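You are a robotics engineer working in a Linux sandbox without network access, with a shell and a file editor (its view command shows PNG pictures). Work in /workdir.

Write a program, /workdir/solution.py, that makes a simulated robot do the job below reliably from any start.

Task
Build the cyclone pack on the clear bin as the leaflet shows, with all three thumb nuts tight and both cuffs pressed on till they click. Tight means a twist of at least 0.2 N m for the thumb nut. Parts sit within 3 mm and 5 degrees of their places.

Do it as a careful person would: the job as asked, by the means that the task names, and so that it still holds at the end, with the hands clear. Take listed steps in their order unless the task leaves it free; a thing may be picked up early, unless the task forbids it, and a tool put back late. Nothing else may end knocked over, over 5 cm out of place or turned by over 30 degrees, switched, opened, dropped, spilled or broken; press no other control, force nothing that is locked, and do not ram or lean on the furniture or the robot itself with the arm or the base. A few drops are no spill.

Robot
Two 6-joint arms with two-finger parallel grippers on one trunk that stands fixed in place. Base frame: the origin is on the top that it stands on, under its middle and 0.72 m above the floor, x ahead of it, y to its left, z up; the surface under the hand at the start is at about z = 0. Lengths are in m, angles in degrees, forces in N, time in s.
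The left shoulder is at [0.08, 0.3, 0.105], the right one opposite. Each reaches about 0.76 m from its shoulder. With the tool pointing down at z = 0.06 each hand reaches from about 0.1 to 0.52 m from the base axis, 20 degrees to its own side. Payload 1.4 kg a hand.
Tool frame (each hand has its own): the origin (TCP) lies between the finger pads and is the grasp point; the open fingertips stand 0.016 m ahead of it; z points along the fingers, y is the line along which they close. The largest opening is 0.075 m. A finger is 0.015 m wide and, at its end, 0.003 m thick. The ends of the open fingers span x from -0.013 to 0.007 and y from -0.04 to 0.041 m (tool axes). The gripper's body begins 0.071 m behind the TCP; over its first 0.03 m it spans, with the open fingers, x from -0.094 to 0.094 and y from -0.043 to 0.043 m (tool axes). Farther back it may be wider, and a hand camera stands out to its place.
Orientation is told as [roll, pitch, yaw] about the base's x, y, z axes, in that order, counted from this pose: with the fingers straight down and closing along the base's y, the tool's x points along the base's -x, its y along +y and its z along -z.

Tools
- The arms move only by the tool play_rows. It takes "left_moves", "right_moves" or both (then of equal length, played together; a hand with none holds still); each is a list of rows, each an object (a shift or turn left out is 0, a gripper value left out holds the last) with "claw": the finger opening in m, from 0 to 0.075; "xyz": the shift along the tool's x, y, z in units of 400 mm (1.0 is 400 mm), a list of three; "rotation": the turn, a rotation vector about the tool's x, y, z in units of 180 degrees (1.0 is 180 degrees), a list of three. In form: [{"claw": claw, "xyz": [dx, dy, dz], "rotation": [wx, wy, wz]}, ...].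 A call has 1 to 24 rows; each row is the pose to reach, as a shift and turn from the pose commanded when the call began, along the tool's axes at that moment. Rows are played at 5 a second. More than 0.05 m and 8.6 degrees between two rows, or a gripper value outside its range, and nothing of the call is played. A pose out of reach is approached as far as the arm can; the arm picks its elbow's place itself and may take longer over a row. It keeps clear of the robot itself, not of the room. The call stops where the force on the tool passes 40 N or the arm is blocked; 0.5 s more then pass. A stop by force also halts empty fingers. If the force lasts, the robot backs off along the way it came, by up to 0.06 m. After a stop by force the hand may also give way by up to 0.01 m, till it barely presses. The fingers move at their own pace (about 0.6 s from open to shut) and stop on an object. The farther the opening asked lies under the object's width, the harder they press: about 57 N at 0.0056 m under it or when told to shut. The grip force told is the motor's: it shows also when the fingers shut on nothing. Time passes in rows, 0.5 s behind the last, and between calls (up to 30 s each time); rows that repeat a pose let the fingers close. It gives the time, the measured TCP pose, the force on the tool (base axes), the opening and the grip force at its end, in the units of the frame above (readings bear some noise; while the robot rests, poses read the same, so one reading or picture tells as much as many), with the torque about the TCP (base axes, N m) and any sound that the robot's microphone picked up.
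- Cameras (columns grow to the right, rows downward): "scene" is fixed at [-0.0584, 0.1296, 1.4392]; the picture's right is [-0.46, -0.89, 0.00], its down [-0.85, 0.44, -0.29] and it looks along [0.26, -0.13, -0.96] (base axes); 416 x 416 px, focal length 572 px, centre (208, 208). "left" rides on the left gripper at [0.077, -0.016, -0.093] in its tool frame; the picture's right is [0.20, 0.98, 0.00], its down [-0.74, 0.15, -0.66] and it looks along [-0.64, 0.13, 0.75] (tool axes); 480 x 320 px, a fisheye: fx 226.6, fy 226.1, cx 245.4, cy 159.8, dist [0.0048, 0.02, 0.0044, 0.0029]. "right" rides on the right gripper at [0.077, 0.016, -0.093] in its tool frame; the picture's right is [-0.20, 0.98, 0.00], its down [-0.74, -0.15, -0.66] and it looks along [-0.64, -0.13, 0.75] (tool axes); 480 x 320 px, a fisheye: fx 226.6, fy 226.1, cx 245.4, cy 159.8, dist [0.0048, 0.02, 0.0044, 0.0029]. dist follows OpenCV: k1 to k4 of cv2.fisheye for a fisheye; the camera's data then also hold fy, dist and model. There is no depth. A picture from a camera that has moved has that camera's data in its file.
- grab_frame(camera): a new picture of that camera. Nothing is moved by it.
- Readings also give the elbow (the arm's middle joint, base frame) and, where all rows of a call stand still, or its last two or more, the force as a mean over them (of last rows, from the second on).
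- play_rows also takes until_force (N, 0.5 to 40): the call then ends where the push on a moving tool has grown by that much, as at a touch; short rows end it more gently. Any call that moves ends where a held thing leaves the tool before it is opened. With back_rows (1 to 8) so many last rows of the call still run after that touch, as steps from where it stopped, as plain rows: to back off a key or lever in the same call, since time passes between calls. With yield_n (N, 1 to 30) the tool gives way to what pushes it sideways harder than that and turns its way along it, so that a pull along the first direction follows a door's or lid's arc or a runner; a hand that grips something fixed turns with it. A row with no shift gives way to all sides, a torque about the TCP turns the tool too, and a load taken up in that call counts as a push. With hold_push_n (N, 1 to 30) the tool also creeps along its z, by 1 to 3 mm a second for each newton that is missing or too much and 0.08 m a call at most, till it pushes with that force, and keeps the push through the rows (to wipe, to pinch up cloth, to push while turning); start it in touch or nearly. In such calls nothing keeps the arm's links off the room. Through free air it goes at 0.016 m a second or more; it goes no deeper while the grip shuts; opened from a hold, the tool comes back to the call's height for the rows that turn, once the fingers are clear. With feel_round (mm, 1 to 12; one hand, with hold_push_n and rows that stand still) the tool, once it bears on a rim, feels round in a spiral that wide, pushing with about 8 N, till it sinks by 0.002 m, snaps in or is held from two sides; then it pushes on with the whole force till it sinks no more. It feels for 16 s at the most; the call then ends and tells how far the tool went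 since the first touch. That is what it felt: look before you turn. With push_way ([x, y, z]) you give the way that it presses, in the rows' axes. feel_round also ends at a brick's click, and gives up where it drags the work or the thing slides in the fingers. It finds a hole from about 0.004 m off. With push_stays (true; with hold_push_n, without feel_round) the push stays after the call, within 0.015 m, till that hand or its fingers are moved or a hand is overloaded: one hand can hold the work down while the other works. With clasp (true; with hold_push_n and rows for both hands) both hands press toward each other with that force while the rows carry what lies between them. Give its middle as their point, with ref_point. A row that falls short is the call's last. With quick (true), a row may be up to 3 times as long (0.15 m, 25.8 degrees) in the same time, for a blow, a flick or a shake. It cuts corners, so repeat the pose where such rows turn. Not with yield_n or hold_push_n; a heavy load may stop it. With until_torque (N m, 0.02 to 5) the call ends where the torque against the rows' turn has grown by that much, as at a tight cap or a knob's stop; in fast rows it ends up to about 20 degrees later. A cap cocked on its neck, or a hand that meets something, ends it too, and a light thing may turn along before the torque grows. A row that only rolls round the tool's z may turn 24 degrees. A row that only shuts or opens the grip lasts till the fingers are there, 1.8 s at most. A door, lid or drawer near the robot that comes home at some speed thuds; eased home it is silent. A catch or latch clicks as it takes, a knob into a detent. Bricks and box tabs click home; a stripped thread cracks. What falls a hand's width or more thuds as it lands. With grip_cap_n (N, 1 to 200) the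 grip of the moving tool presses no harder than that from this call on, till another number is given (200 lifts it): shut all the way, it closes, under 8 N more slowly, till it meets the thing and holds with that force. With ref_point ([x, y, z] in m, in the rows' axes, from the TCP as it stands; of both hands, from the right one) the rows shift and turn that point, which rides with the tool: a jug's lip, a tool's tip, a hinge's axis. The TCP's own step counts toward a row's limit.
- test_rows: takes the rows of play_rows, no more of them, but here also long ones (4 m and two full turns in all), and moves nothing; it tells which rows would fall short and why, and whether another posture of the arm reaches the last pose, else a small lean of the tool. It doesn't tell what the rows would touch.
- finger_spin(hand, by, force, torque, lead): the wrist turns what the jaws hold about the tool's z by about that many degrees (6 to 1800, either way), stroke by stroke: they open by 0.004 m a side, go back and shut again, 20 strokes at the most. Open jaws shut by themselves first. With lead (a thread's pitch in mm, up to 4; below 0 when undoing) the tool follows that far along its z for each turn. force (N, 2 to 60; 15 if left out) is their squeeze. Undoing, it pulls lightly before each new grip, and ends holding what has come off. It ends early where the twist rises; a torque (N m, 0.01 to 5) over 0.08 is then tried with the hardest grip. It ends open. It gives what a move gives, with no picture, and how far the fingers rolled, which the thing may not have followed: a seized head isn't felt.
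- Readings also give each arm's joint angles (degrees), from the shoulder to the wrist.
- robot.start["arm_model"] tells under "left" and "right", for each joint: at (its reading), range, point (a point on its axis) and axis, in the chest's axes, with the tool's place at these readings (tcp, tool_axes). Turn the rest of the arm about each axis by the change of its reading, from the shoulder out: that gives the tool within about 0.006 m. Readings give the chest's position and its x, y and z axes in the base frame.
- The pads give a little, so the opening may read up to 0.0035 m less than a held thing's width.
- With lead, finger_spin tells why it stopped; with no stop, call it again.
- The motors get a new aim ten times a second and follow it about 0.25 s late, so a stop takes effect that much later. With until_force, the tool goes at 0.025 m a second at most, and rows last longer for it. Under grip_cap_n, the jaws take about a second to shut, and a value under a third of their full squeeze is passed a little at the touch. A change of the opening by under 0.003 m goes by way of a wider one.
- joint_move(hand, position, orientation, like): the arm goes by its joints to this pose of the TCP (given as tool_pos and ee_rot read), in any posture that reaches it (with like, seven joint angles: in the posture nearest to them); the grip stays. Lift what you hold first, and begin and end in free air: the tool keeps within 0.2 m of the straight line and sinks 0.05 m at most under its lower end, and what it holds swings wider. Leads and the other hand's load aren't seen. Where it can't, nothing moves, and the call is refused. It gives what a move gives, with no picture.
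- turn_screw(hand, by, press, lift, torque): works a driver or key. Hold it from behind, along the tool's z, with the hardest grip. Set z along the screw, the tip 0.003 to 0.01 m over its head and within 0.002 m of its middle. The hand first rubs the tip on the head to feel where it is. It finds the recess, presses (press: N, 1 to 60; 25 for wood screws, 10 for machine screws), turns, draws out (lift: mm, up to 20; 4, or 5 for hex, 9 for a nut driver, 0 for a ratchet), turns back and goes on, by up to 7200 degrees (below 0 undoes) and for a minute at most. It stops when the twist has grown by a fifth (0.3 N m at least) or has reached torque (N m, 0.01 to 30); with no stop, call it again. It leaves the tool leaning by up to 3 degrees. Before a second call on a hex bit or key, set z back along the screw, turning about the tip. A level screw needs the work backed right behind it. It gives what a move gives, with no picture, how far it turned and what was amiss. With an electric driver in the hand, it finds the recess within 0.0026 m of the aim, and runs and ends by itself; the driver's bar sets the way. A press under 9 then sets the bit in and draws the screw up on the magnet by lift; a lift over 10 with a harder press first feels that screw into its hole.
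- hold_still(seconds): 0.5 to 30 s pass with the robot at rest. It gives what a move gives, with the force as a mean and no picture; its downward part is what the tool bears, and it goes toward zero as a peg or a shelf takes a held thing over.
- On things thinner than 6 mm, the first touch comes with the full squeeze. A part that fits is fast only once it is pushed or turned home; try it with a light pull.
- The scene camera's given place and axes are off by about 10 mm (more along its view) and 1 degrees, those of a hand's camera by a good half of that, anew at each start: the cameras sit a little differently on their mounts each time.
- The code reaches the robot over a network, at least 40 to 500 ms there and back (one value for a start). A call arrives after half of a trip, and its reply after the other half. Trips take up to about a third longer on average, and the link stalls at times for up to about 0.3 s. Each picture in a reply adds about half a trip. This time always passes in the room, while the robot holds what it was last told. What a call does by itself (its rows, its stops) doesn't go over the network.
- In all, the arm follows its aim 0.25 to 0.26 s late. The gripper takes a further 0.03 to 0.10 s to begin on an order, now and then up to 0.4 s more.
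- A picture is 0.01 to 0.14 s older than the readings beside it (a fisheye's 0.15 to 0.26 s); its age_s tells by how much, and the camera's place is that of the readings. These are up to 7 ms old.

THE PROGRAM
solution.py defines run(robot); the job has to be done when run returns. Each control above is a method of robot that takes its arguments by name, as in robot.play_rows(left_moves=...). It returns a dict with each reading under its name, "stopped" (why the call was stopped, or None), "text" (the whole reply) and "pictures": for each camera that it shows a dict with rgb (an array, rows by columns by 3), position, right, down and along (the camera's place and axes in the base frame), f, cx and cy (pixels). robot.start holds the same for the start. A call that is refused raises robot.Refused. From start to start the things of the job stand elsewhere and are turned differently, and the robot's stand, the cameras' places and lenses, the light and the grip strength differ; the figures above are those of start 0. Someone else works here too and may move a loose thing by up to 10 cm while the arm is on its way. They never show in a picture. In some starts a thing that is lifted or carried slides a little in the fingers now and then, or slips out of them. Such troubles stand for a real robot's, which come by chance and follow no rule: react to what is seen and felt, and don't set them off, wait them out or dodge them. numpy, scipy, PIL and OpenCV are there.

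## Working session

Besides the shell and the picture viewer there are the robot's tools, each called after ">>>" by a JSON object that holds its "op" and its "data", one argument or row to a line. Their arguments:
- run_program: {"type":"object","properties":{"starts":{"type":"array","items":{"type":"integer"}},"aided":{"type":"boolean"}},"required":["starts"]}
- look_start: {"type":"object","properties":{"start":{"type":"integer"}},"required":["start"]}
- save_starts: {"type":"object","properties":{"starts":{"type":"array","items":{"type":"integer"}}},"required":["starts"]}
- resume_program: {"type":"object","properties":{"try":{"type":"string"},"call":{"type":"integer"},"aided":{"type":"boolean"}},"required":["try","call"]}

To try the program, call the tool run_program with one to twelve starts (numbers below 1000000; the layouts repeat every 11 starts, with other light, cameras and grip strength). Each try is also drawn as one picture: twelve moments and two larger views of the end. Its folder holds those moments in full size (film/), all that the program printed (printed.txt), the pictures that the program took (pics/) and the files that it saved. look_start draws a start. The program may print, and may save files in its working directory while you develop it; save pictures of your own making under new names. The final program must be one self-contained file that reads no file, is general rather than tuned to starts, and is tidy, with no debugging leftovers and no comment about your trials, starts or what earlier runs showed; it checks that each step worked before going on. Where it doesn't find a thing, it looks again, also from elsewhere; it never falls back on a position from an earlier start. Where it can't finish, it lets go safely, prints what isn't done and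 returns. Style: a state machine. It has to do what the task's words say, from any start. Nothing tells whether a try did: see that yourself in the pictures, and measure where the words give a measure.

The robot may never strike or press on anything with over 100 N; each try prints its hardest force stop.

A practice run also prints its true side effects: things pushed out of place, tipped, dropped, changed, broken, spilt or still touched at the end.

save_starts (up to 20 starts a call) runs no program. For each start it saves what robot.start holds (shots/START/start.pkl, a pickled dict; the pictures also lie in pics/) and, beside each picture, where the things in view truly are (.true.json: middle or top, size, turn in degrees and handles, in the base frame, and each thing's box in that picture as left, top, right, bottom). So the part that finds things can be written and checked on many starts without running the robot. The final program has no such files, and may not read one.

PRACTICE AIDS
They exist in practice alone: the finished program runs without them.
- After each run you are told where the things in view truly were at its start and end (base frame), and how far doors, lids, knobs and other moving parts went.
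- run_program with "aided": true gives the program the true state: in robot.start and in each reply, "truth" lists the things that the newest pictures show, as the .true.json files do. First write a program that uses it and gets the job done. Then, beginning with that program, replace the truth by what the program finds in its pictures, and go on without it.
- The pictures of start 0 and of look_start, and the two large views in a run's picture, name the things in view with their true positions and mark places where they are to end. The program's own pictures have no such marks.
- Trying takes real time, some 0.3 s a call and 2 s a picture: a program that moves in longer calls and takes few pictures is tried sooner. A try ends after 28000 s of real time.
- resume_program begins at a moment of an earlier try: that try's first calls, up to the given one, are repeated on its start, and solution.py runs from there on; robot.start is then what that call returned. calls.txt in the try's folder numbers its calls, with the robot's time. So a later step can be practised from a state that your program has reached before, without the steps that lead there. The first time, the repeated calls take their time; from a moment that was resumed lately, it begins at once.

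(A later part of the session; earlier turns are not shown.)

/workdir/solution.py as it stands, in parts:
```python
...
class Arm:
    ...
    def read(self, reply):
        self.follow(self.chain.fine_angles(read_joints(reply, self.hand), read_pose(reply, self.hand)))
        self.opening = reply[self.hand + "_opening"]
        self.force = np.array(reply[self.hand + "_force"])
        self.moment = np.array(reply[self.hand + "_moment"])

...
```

```bash
cd /workdir; sed -n 1,330p src/g_job.py
```

```text
# ---------------------------------------------------------------- the job

OPEN = 0.075
THREAD_PITCH = 1.0 * MM
TIGHT_TWIST = 0.45
MOST_SETBACKS = 16
CUFFS = (INLET_CUFF, OUTLET_CUFF)
FEELING_STEPS = [(0, 0), (0, 0), (1.4, 0), (-1.4, 0), (0, 1.3), (0, -1.3), (2.8, 0), (-2.8, 0)]


class Job:
    """The state machine. Each state is a method that returns the next state."""

    def __init__(self, robot):
        self.rig, self.room = Rig(robot), Room()
        self.arms = list(self.rig.arms.values())
        self.todo = [(kind, spot) for kind, spots in LEAFLET_STEPS for spot in spots]
        self.setbacks, self.searches = 0, 0
        self.views, self.clues, self.bad_poses, self.nuts_to_check, self.sample_view = [], [], [], [], {}
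        self.arm = self.thing = self.spot = self.transfer = self.seat = self.swing = None
        self.gripped = self.held = None

    def run(self):
        state, refusals = self.survey, 0
        while state and refusals <= 2 * MOST_SETBACKS:
            try:
                state = state()
            except self.rig.robot.Refused as refusal:
                refusals += 1
                for arm in self.arms:
                    arm.in_step = False
                state = self.setback(f"the robot refused a move ({refusal})", self.resume)
        if self.todo:
            print("Not done: " + ", ".join(kind.name for kind, _ in self.todo) + ".")
        else:
            print("The cyclone pack is built.")

    # ------------------------------------------------------------ helpers

    def setback(self, text, state):
        """Goes on with state, unless the present step has gone wrong too often."""
        print(f"Setback: {text}.")
        self.setbacks += 1
        if self.setbacks <= MOST_SETBACKS:
            return state
        return self.finish if self.held is None else self.put_back

    def resume(self):
        """Takes the work up again after a step that was broken off."""
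        if self.held is not None:
            return self.put_back
        if self.thing and self.thing.fitted and (self.thing.kind, self.spot) in self.todo:
            return self.verify
        return self.choose if self.sample_view else self.survey

    def obstacles(self, arm, but=None):
        return np.vstack([self.room.obstacles(but), arm.other().bulk(PARK)])

    def seat_of(self, kind, spot):
        return self.room.of(BIN)[0].T @ pose([spot[0] * MM, spot[1] * MM, kind.seat])

    def park(self, arm):
        return np.abs(arm.q - PARK).max() < 0.1 or self.go(arm, PARK)

    def go(self, arm, q, claw=None, then=()):
        """Takes the arm to the joint angles q, if the way is free and the robot could go on to then."""
        if q is not PARK and not self.park(arm.other()):
            return False
        carrying = arm is self.arm and self.held is not None
        body = hand_spheres(arm.hand, max(arm.opening, claw or 0))
        if carrying:
            body = np.vstack([body, balls(apply(self.held, self.thing.kind.skin))])
        obstacles = self.obstacles(arm, self.thing if carrying else None)
        ample = 0.05 if self.room.missing() else 0.018
        for via, least in [([], 5 * MM), ([SURVEY[15]], 5 * MM)] + [([], 1.5 * MM)] * carrying:
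            legs = [plan_route(arm, a, b, body, obstacles, least, ample) for a, b in zip([arm.q, *via], [*via, q])]
            if all(legs) and arm.allows([*sum(legs, []), *then], claw):
                return arm.travel(sum(legs, []), claw, 0.7 if carrying else 1.0)
        return False

    def pack_shift(self, view, bodies):
        """How the pack lies in this view against where it is expected."""
        pack = [(thing.kind.shape, thing.T) for thing in self.room.things
                if thing is not self.thing and (thing.fitted or thing.kind is BIN)]
        middle = shifted(self.room.of(BIN)[0].T, UP * 0.12)
        return fit_shapes(pack, [view], [MM, MM, 0.5 * MM, 0.002, 0.002, 0.003], middle, bodies).T

    def check_held(self):
        """Looks how the part sits in the fingers, and whether it has slid or turned in them; returns the view."""
        view, kind, others = self.arm.look(), self.thing.kind, self.room.bodies(self.thing)
        T, across = view.tool @ self.gripped, view.tool[:3, 1]
        ahead = np.cross(across, UP) / norm(across[:2])
        frame = pose(apply(view.tool, PAD), np.c_[ahead, across, np.cross(ahead, across)])
        body, spins = [(kind.shape, T)], np.linspace(-0.21, 0.21, 7) if kind.period else []
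        fit = slid = fit_shapes(body, [view], [0.7 * MM, 0.3 * MM, 0.7 * MM, 0.006, 0.03, 0.02], frame, others)
        if fit.count < 20:
            return view
        drops, pitches = -MM * np.array([0, 3, 6, 10]), (-0.2, -0.1, 0.1, 0.2)
        for axis, steps in ((2, drops), (5, spins), (4, pitches), (5, spins[2:5])):
            fits = [fit_shapes(body, [view], [3 * MM, 0.3 * MM, 6 * MM, 0.01, 0.1, 0.1], frame, others, 6,
                               slid.step + step * np.eye(6)[axis]) for step in steps]
            slid = max([slid, *fits], key=lambda each: each.quality * (each.count > 0.7 * fit.count))
        if slid.quality > max(0.36, fit.quality + 0.1 if kind.period else max(1.6 * fit.quality, fit.quality + 0.17)):
            self.held = self.gripped = inverse(view.tool) @ slid.T @ T
        elif fit.quality > 0.2:
            self.held = inverse(view.tool) @ at_height(fit.T @ T, T[2, 3])
        return view

    def height(self):
        """How far the held part is above the pose where it is to go."""
        return (self.arm.pose() @ self.held)[2, 3] - self.seat[2, 3]

    def lose(self, thing, where):
        """Forgets a thing's pose, to search for it round where."""
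        self.room.things.remove(thing)
        thing.fitted = False
        self.clues.append(where)
        self.views, self.searches = [], 0

    def clicked(self):
        news = [sound for sound in self.rig.sounds if "snap" in sound or "pop" in sound]
        return bool(news) and news[-1].rfind("snap") > news[-1].rfind("pop")

    # ------------------------------------------------------------ finding things

    def survey(self):
        """Looks over the table with both hands, calibrates the arms and finds the things."""
        for arm in self.arms:
            self.views.append(arm.look())
            arm.travel([PARK], OPEN)
        for arm in self.arms:
            for q in SURVEY:
                arm.travel([q])
                self.views.append(arm.look())
            arm.travel([PARK])
        mounts = {}
        for arm in self.arms:
            own = [view for view in self.views if view.hand == arm.hand]
            mounts[arm.hand], self.sample_view[arm] = gauge_mount(own), own[-1]
        if None in mounts.values():
            return self.setback("the fingers do not show clearly", self.survey)
        adjustment = Adjustment(self.views, mounts)
        if not adjustment.match_features():
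            return self.setback("the views do not fit together", self.survey)
        for arm in self.arms:
            arm.chain.white = table_colour([view for view in self.views if view.hand == arm.hand])
        for reach in (4, 3):
            if self.room.missing():
                self.room.take_stock(self.views)
            adjustment.match_things(self.room.things, reach)
        for thing in self.room.things:
            thing.T[2, 3] = 0
        self.room.height_doubt = 0.4 * MM
        self.room.add_leaflet(adjustment.sure_spots())
        return self.search if self.room.missing() else self.choose

    def search(self):
        """Looks for what is missing: first round where it last was, then where the table has been seen least."""
        points, bodies = self.room.free_points(), self.room.bodies()
        need = np.prod([np.ones(len(points))] + [1 - 0.5 * sight_of(view, points, bodies) for view in self.views], 0)
        arms = self.arms
        if self.clues and self.searches < 2:
            away = np.min([np.linalg.norm(points[:, :2] - clue[:2], axis=1) for clue in self.clues], 0)
            need *= away < (0.13, 0.25)[self.searches]
            arms = [arm for arm in arms if any(clue[1] * SIDE[arm.hand] >= 0 for clue in self.clues)]
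        self.searches += 1
        fresh = []
        for arm in arms:
            for q in plan_looks(arm, self.sample_view[arm], points, need, self.room, 7, self.searches):
                if self.go(arm, q, OPEN):
                    fresh.append(arm.look())
        self.views += fresh
        before = self.room.loose()
        self.room.take_stock(fresh, fallen_too=True)
        self.clues += [thing.T[:3, 3] for thing in before if thing not in self.room.things]
        self.room.find_askew(self.views[-18:], self.clues)
        if self.room.missing() and self.searches < 4:
            return self.search
        self.clues = []
        return self.choose

    # ------------------------------------------------------------ moving a part

    def choose(self):
        """Picks the part, the hand and the grip for the leaflet's next step."""
        if self.nuts_to_check:
            self.thing, self.spot = self.nuts_to_check.pop(), None
            return self.reach_nut
        if not self.todo:
            return self.finish
        kind = self.todo[0][0]
        things = [thing for thing in self.room.loose() if thing.kind is kind]
        if not things or not self.room.of(BIN):
            self.views, self.searches = [], 2
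            self.setbacks += 4
            return self.setback(f"the {BIN.name if things else kind.name} is not to be seen", self.search)
        things = [thing for thing in things if thing.middle()[2] > 0.07] or things
        spots = [spot for each, spot in self.todo if each is kind]
        places = [self.places_for(things[0], self.seat_of(kind, spot), rise_for(kind)) for spot in spots]
        picks = [self.picks_for(thing) for thing in things]
        ways = [[pair_up(thing, pick, place) for place in places] for thing, pick in zip(things, picks)]
        costs = np.array([[found[0].cost if found else 20.0 for found in row] for row in ways])
        pairs = sorted(zip(*linear_sum_assignment(costs)), key=lambda pair: costs[pair] + 10 * (costs[pair] > 3.5)
                       - 2 * (ways[pair[0]][pair[1]][0].place.cost if costs[pair] < 3.5 else 0))
        for i, j in pairs:
            self.spot = None
            relays = self.relays(things[i], picks[i], places[j]) if costs[i, j] > 3.5 else []
            if relays and relays[0].cost + 1 < costs[i, j] and self.approach(relays):
                return self.pick
            self.spot = spots[j]
            if self.approach(ways[i][j]):
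                return self.pick
        self.spot = None
        for i, j in pairs:
            if (self.approach(self.relays(things[i], picks[i], places[j]))
                    or self.approach(self.layings(things[i], picks[i])) or self.approach(self.clearings(things[i]))):
                return self.pick
        for thing in things:
            self.lose(thing, thing.T[:3, 3])
        self.setbacks += 4
        return self.setback(f"there is no way to bring the {kind.name} to its place", self.search)

    def picks_for(self, thing, instead_of=None):
        return {arm: plan_picks(arm, thing, self.obstacles(arm, instead_of or thing)) for arm in self.arms}

    def places_for(self, thing, goal, rise, picks=None):
        """The ways to set a thing down at goal, with any upright grip or with the tilts of these picks."""
        tilts = {arm: {tilt for tilt, _ in picks[arm]} if picks else TILTS for arm in self.arms}
        return {arm: plan_places(arm, thing.kind, goal, rise, self.obstacles(arm, thing), tilts[arm])
                for arm in self.arms}

    def free_spots(self, thing, but=None):
        """Poses of free spots of the table, the roomiest and nearest to the thing first."""
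        spots = [pose([x, y, 0]) for x in np.arange(0.16, 0.52, 0.04) for y in np.arange(-0.32, 0.33, 0.04)]
        spaces = [min(0.045, self.room.space_for(thing.kind, spot, but)) for spot in spots]
        ranks = [norm(spot[:3, 3] - thing.T[:3, 3]) - 10 * space for spot, space in zip(spots, spaces)]
        return [spots[k] for k in np.argsort(ranks) if spaces[k] > 0.012]

    def relays(self, thing, picks, places=None):
        """Transfers to free spots of the table; their cost includes that of going on from there to the places."""
        def shift_to(spot):
            transfers = pair_up(thing, picks, self.places_for(thing, spot, 0.03, picks))
            there = Thing(thing.kind, spot)
            again = self.picks_for(there, thing) if transfers else {}
            return with_onward(transfers, pair_up(there, again, places or again))

        if not thing.upright():
            return self.standings(thing, picks)
        return gather(shift_to, self.free_spots(thing)[:40], 6) if any(picks.values()) else []

    def standings(self, thing, picks, enough=4):
        """Transfers that stand a fallen part up on a free spot."""
        def stand_on(spot):
            return [transfer for rest in rests
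                    for transfer in pair_up(thing, picks, self.places_for(thing, spot @ rest, 0.03, picks))]

        sway = thing.kind.sway()
        picks = {arm: {key: pick for key, pick in picks[arm].items() if abs(key[0]) < 60 + sway} for arm in picks}
        rests = [np.eye(4)] + [pose(R=yaw_turn(yaw)) @ thing.kind.leaning(sway) for yaw in range(0, 360, 20) if sway]
        return gather(stand_on, self.free_spots(thing)[::2], enough) if any(picks.values()) else []

    def layings(self, thing, picks):
        """Transfers that lay a fallen part down in such a way that it can then be stood up."""
        def lay_on(spot):
            there = Thing(kind, spot @ kind.leaning(kind.lying))
            if self.room.space_for(kind, there.T) < 0.015:
                return []
            transfers = pair_up(thing, picks, self.places_for(thing, spot @ steep, 0.03, picks))
            return transfers and with_onward(transfers, self.standings(there, self.picks_for(there, thing), 1))

        kind = thing.kind
        steep = kind.leaning(max(kind.lying, min(lean_of(thing.T), 107)))
        spots = [spot @ pose(R=yaw_turn(yaw)) for spot in self.free_spots(thing)[::3] for yaw in range(0, 360, 30)]
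        return gather(lay_on, spots, 8) if any(picks.values()) and not (thing.upright() or kind.period) else []

    def clearings(self, thing):
        """Transfers that take one of a thing's near neighbours out of the way."""
        gaps = {other: clearance(balls(apply(thing.T, thing.kind.skin)), other.bulk())
                for other in self.room.loose() if other is not thing}
        for other in sorted(gaps, key=gaps.get):
            found = self.relays(other, self.picks_for(other)) if gaps[other] < 0.05 else []
            if found:
                return found
        return []

    def approach(self, transfers):
        """Brings a hand over the part for the first of the transfers that it can get to."""
        def went_wrong(transfer):
            return sum(norm(gap(T, reach.T) * [1, 1, 1, 0.06, 0.06, 0.06]) < 0.02
                       for T in self.bad_poses for reach in (transfer.pick, transfer.place))

        untried = (transfer for transfer in sorted(transfers, key=went_wrong) if not transfer.pick.barred)
        for self.transfer in itertools.islice(untried, 30):
            self.arm, self.thing, pick = self.transfer.arm, self.transfer.thing, self.transfer.pick
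            deeper = self.arm.chain.solve(shifted(pick.T, -5 * MM * UP), 0.0)
            if self.go(self.arm, pick.path[0], pick.opening, [pick.path[1] if deeper is None else deeper]):
                return True
            pick.barred = True
        return False

    def pick(self):
        """Checks that the part and its neighbours are still in their places, grips it and lifts it."""
        arm, thing, pick = self.arm, self.thing, self.transfer.pick
        view = arm.look()
        T, quality = self.room.fit(thing.kind, thing.T, [view], thing, 3 * MM, 6)
        gone = self.room.doubtful(view, thing) if self.setbacks < 3 else []
        if quality is not None and quality < 0.25:
            gone.append(thing)
            self.bad_poses.append(pick.T)
        if gone:
            for each in gone:
                self.lose(each, each.T[:3, 3])
            return self.setback(f"the {gone[-1].kind.name} is not where it was", self.search)
        thing.T, moved = T, norm(T[:3, 3] - thing.T[:3, 3])
        if moved > min(3 + self.setbacks, 6) * MM:
            return self.setback(f"the {thing.kind.name} has shifted", self.choose)
        goal = thing.T @ self.transfer.grasp
        arm.glide(shifted(goal, pick.way * 8 * MM), 0.008)
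        if not arm.stopped:
            arm.glide(goal, 0.002)
        if not arm.stopped and (arm.settle(goal, (0.9 * MM, 1.4 * MM, 0.02), 3)
                                or arm.settle(goal, (2 * MM, 2.5 * MM, 0.03), 6)):
            arm.grip(0.0)
        if not arm.holds(thing.kind) or (thing.middle()[2] > 0.05 and arm.is_held_down()):
            arm.grip(pick.opening)
            arm.glide(shifted(arm.pose(), pick.way * (pick.rise - gap(goal, arm.pose())[:3] @ pick.way)), 0.008)
            self.bad_poses.append(pick.T)
            self.lose(thing, thing.T[:3, 3])
```

```bash
cd /workdir; sed -n 331,620p src/g_job.py
```

```text
            return self.setback(f"the fingers did not get hold of the {thing.kind.name}", self.search)
        self.gripped = inverse(arm.pose()) @ thing.T
        self.gripped[1, 3] -= apply(self.gripped, UP * (thing.kind.tips + 8 * MM))[1]
        self.held = self.gripped
        if pick.aside.any():
            arm.glide(shifted(goal, pick.aside + UP * 4 * MM), 0.003)
            arm.settle(shifted(goal, pick.aside + UP * 4 * MM), (1.2 * MM, 3 * MM, 0.05), 2)
        if arm.holds(thing.kind):
            arm.glide(shifted(goal, pick.aside + UP * (pick.rise + 3 * MM)), 0.006)
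        return self.carry

    def carry(self):
        """Takes the part to just above its place."""
        if self.arm.holds(self.thing.kind):
            self.check_held()
            if self.bring_to(self.transfer):
                return self.insert if self.spot else self.set_down
        if not self.arm.holds(self.thing.kind):
            return self.dropped
        return self.setback(f"the way is barred for the {self.thing.kind.name}", self.put_back)

    def bring_to(self, transfer):
        """Moves the held part over the transfer's goal; returns whether it got there."""
        arm, place = self.arm, transfer.place
        self.transfer, self.seat = transfer, transfer.goal
        tops = [arm.chain.solve(shifted(transfer.goal, UP * place.rise) @ inverse(self.held), 1.0), place.path[0]]
        return any(top is not None and arm.holds(self.thing.kind) and self.go(arm, top) for top in tops)

    def put_back(self):
        """Takes a part that cannot be fitted with this grip to a free spot of the table."""
        arm, thing, old = self.arm, self.thing, self.transfer
        if norm((arm.pose() @ self.held)[:2, 3] - old.goal[:2, 3]) < 0.01:
            if self.spot and arm.is_held_down():
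                return self.release
            arm.rise_to(shifted(old.goal, UP * old.place.rise) @ inverse(self.held))
        self.bad_poses.append(old.place.T)
        self.spot = None
        picks = {arm: {(old.tilt, old.bearing): old.pick}, arm.other(): {}}
        yaws = [] if thing.upright() or thing.kind.period else range(0, 360, 30)
        rests = [np.eye(4)] + [pose(R=yaw_turn(yaw)) @ thing.kind.leaning(lean_of(thing.T)) for yaw in yaws]
        for spot, rest in itertools.product(self.free_spots(thing, thing)[:30], rests):
            for transfer in pair_up(thing, picks, self.places_for(thing, spot @ rest, 0.03, picks)):
                if self.bring_to(transfer):
                    return self.set_down
            if not arm.holds(thing.kind):
                return self.dropped
        arm.shift(-UP * (arm.pose() @ self.held)[2, 3], 0.005, until_force=10)
        arm.grip(old.pick.opening)
        return self.dropped

    def dropped(self):
        """The part has left the fingers, perhaps into its place."""
        arm, thing = self.arm, self.thing
        where, self.held = (arm.pose() @ self.held)[:3, 3], None
        text = f"the {thing.kind.name} slipped out of the fingers"
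        if self.spot and norm(where[:2] - self.transfer.goal[:2, 3]) < 0.012:
            arm.rise_to(shifted(self.transfer.place.T, UP * self.transfer.place.rise))
            thing.T, thing.fitted = self.transfer.goal, True
            return self.setback(text, self.verify)
        arm.rise_to(shifted(arm.pose(), UP * 0.04))
        self.lose(thing, where)
        return self.setback(text, self.search)

    def set_down(self):
        """Sets the part on the table, to be gripped anew."""
        arm, thing = self.arm, self.thing
        above = shifted(self.seat, UP * 6 * MM)
        arm.glide(above @ inverse(self.held), 0.006)
        if arm.holds(thing.kind):
            self.check_held()
            arm.settle(above @ inverse(self.held), (2 * MM, 2.5 * MM, 0.01))
            self.lower(self.seat)
        if not arm.holds(thing.kind):
            return self.dropped
        had_fallen = not thing.upright()
        thing.T = shifted(self.seat, ((arm.pose() @ self.held)[:3, 3] - self.seat[:3, 3]) * [1, 1, 0])
        arm.grip(self.transfer.place.opening)
        self.held = None
        arm.rise_to(shifted(arm.pose(), UP * max(0.03, self.transfer.pick.rise)))
        if had_fallen:
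            self.lose(thing, thing.T[:3, 3])
        return self.setback(f"the {thing.kind.name} needs a new grip", self.search if had_fallen else self.choose)

    def insert(self):
        """Lines the part up over its guides and lowers it; where it sticks, tries again a little aside."""
        arm, kind = self.arm, self.thing.kind
        hover, seated = kind.entry - kind.seat + 5 * MM, kind.proud + (2.2 if kind is NUT else 3) * MM
        across = arm.pose()[:3, 1] * [1, 1, 0]
        self.rig.sounds.clear()
        for ahead, aside in FEELING_STEPS:
            if self.height() > hover + 12 * MM:
                self.check_held()
            if not hover - 3 * MM < self.height() < hover + 8 * MM:
                arm.glide(shifted(self.seat, UP * hover) @ inverse(self.held), 0.006)
            if not arm.holds(kind):
                return self.dropped
            view = self.check_held()
            seen = self.pack_shift(view, [(kind.shape, view.tool @ self.held)]) @ self.transfer.goal
            self.seat = at_height(seen, self.transfer.goal[2, 3])
            aim = shifted(self.seat, (ahead * np.cross(across, UP) + aside * across) * MM)
            arm.settle(shifted(aim, UP * hover) @ inverse(self.held), (0.5 * MM, 2.5 * MM, 0.007), 5)
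            lowest = self.lower(aim)
            if arm.holds(kind) and seated < lowest < kind.entry - kind.seat - 3 * MM:
                arm.press(10)
                lowest = self.height() + MM
                arm.press(0)
            if not arm.holds(kind):
                return self.dropped
            if lowest < seated or arm.is_held_down():
                return self.click if kind in CUFFS else self.release
            print(f"The {kind.name} sticks {lowest / MM:.0f} mm above its seat.")
            hover = min(hover + 2 * MM, lowest + 7 * MM)
        self.setbacks += 2
        return self.setback(f"the {kind.name} does not go in", self.put_back)

    def lower(self, aim):
        """Lowers the held part towards the pose aim until it rests, and leaves it unloaded; returns its height."""
        arm, stalls = self.arm, 0
        while stalls < 2 and arm.holds(self.thing.kind) and self.height() > -6 * MM:
            before = self.height()
            step = 0.5 * gap(arm.pose(), aim @ inverse(self.held)) * (not stalls)
            step[2] = -4 * MM if stalls else -np.clip(before + 3 * MM, 5 * MM, 7 * MM)
            arm.play(arm.line(step, 0.003))
            stalls = stalls + 1 if before - self.height() < -0.3 * step[2] else 0
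        lowest = self.height()
        arm.ease()
        return lowest

    def click(self):
        """Presses a cuff on until it is heard to snap."""
        for force in (6, 12, 18, 25, 32):
            if not self.clicked() and self.arm.holds(self.thing.kind):
                self.arm.press(force)
        self.arm.press(0)
        if self.clicked():
            return self.release
        if not self.arm.holds(self.thing.kind):
            return self.dropped
        return self.setback(f"the {self.thing.kind.name} does not click",
                            self.put_back if self.setbacks % 3 == 2 else self.insert)

    def release(self):
        """Lets go of the seated part."""
        self.arm.grip(self.transfer.place.opening)
        self.held = None
        self.thing.T, self.thing.fitted = self.transfer.goal, True
        self.arm.rise_to(shifted(self.arm.pose(), UP * self.transfer.place.rise))
        return self.verify

    def sighting(self, view):
        """The pose in which a view shows the part that was fitted last, and how surely (None: it cannot tell)."""
        kind, others = self.thing.kind, self.room.bodies(self.thing)
        shift = self.pack_shift(view, [(kind.shape, self.thing.T)])
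        T = shift @ self.thing.T
        fit = max((fit_shapes([(kind.shape, T)], [view], [MM, MM, 3 * MM, 0.03, 0.03, 0.02], T, others,
                              start=[0, 0, z, 0, 0, 0]) for z in {0, kind.proud}), key=lambda fit: fit.quality)
        sureness = fit.quality + 0.1 * has_colour(kind, fit.T @ T, [view], others)
        return inverse(shift) @ fit.T @ T, sureness if fit.count > 18 else None

    def verify(self):
        """Checks that the part has stayed in its place, from more sides if one view leaves a doubt."""
        arm, thing, kind = self.arm, self.thing, self.thing.kind

        def is_low(T):
            return T[2, 3] - kind.seat - kind.proud < 3 * MM and lean_of(T) < 4.5

        T, sureness = self.sighting(arm.look())
        if (sureness or 0) < 0.42 or not is_low(T):
            top = apply(thing.T, [UP * kind.height])
            looks = plan_looks(arm, self.sample_view[arm], top, np.ones(1), self.room, 3, self.setbacks, thing)
            found = [self.sighting(arm.look()) for q in looks if self.go(arm, q, OPEN)]
            found = sorted([pair for pair in found if pair[1] is not None], key=lambda pair: pair[1])
            T, sureness = found[len(found) // 2] if found else (T, sureness)
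        if sureness is not None and sureness < 0.37:
            self.lose(thing, thing.T[:3, 3])
            return self.setback(f"the {kind.name} is not in its place", self.search)
        if not is_low(T) or (kind in CUFFS and not self.clicked()):
            thing.T, thing.fitted = pose(T[:3, 3], thing.T[:3, :3]), False
            return self.setback(f"the {kind.name} does not sit right", self.choose)
        return self.reach_nut if kind is NUT else self.tick_off

    def tick_off(self):
        """Ends a step; when the last nut is tight, the others are to be tried once more."""
        print(f"Done: {self.thing.kind.name}.")
        self.todo.remove((self.thing.kind, self.spot))
        self.setbacks, self.bad_poses = 0, []
        if self.thing.kind is NUT and self.todo[0][0] is not NUT:
            self.nuts_to_check = [nut for nut in self.room.of(NUT) if nut is not self.thing]
        return self.choose

    # ------------------------------------------------------------ the thumb nuts

    def nut_pose(self, heading):
        """The tool's pose for a grip on the nut that is being turned."""
        return pose(self.seat[:3, 3] + UP * MM) @ grasp_pose(NUT, heading, self.swing.tilt)

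    def sweep(self, start, end, row, drop=0.0, **options):
        """Turns the hand about the nut's axis."""
        chain = self.arm.chain
        path = [chain.solve(shifted(self.nut_pose(heading), -UP * drop), -1.0)
                for heading in np.linspace(start, end, 2 + int(abs(end - start) / row))[1:]]
        commands = [chain.forward(q) for q in path if q is not None]
        self.arm.play(commands + commands[-1:], **options)

    def grip_nut(self):
        """Brings the hand down round the nut, at the start of its swing, and shuts it."""
        goal = self.nut_pose(self.swing.start)
        self.arm.get_in_step()
        if norm(gap(self.arm.pose(), goal)[:3]) > 6 * MM:
            self.arm.glide(goal, 0.004)
        self.arm.settle(goal, (1.5 * MM, 1.5 * MM, 0.05), 3)
        self.arm.grip(0.0)
        return self.arm.holds(NUT)

    def leave_nut(self):
        self.arm.grip(self.swing.reach.opening)
        self.arm.shift(UP * self.swing.reach.rise, 0.008)

    def reach_nut(self):
        """Brings the hand that has the widest swing over the nut."""
        centre = self.thing.T[:3, 3]
        swings = [swing for arm in self.arms for swing in plan_swings(arm, centre, self.obstacles(arm, self.thing))]
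        for self.swing in sorted(swings, key=lambda swing: -swing.worth):
            self.arm, reach = self.swing.arm, self.swing.reach
            if self.go(self.arm, reach.path[0], reach.opening, reach.path[1:]):
                return self.screw if self.spot else self.tighten
        self.setbacks += 4
        return self.setback("no hand can get to the nut", self.verify)

    def screw(self):
        """Runs the nut down its stud, stroke by stroke, until the twist rises."""
        arm, nut, start, end = self.arm, self.thing, self.swing.start, self.swing.end
        foot = self.pack_shift(arm.look(), [(NUT.shape, nut.T)]) @ nut.T
        for _ in range(0, 10 * 360, start - end):
            self.seat = shifted(foot, UP * max(0.0, NUT.proud - THREAD_PITCH * nut.turned / 360))
            if not self.grip_nut():
                self.leave_nut()
                return self.setback("the fingers did not get hold of the nut on its stud", self.verify)
            fresh = nut.turned < 250
            self.sweep(start, end, 4 if fresh else 7.5, (5 if fresh else 1) * MM, until_torque=0.35)
            if arm.stopped:
                self.leave_nut()
                return self.tighten
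            nut.turned += start - end
            arm.grip(self.swing.reach.opening)
            self.sweep(end, start, 7.5)
        self.leave_nut()
        nut.turned = 0
        self.setbacks += 3
        return self.setback("the nut turns without getting tight", self.verify)

    def tighten(self):
        """Turns the nut on in small steps until its twist is well above what counts as tight."""
        arm, nut, start = self.arm, self.thing, self.swing.start
        if not self.go(arm, self.swing.reach.path[0]):
            return self.setback("the hand cannot get back to the nut", self.reach_nut)
        view = arm.look()
        self.seat = self.pack_shift(view, [(NUT.shape, nut.T)]) @ nut.T
        T, sureness = self.sighting(view)
        if (sureness or 0) > 0.42 and T[2, 3] > NUT.seat + 3 * MM and nut.turned < 4 * 360:
            return self.setback("the hand was stopped before the nut is down", self.screw)
        twist = 0.0
        for _ in range(3):
            if twist > TIGHT_TWIST or not self.grip_nut():
                break
            for heading in np.arange(start, start - 36, -3):
                self.sweep(heading, heading - 3, 2)
                twist = max(twist, arm.moment[2])
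                if twist > TIGHT_TWIST:
                    break
            else:
                arm.grip(self.swing.reach.opening)
                self.sweep(start - 36, start, 7.5)
        self.leave_nut()
        if twist < 0.75 * TIGHT_TWIST:
            return self.setback("the nut is not tight yet", self.screw)
        print(f"The nut took a twist of {twist:.2f} N m.")
        return self.tick_off if self.spot else self.choose

    # ------------------------------------------------------------ the end

    def finish(self):
        """Takes the hands away."""
        for arm in self.arms:
            self.park(arm)


def run(robot):
    Job(robot).run()
```

```bash
cd /workdir; cat src/*.py > solution.py; python3 -m py_compile solution.py && python3 -c "import solution; print('ok')"; wc -l solution.py; grep -n "truth\|open(\|pickle\|imwrite\|TODO\|debug" solution.py; cp -r src src_030; md5sum solution.py; python3 - <<'EOF'
import ast,re
src=open('/workdir/solution.py').read()
t=ast.parse(src)
names=set()
for n in ast.walk(t):
    if isinstance(n,(ast.FunctionDef,ast.ClassDef)): names.add(n.name)
for n in t.body:
    if isinstance(n,ast.Assign):
        for x in ast.walk(n):
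            if isinstance(x,ast.Name) and isinstance(x.ctx,ast.Store): names.add(x.id)
for n in ast.walk(t):
    if isinstance(n,ast.Attribute) and isinstance(n.ctx,ast.Store): names.add(n.attr)
print([n for n in sorted(names) if len(re.findall(r'\b'+n+r'\b',src))<2])
EOF
```

```text
ok
2536 solution.py
c4a35bab26c434f37010a64baada8522  solution.py
[]
```

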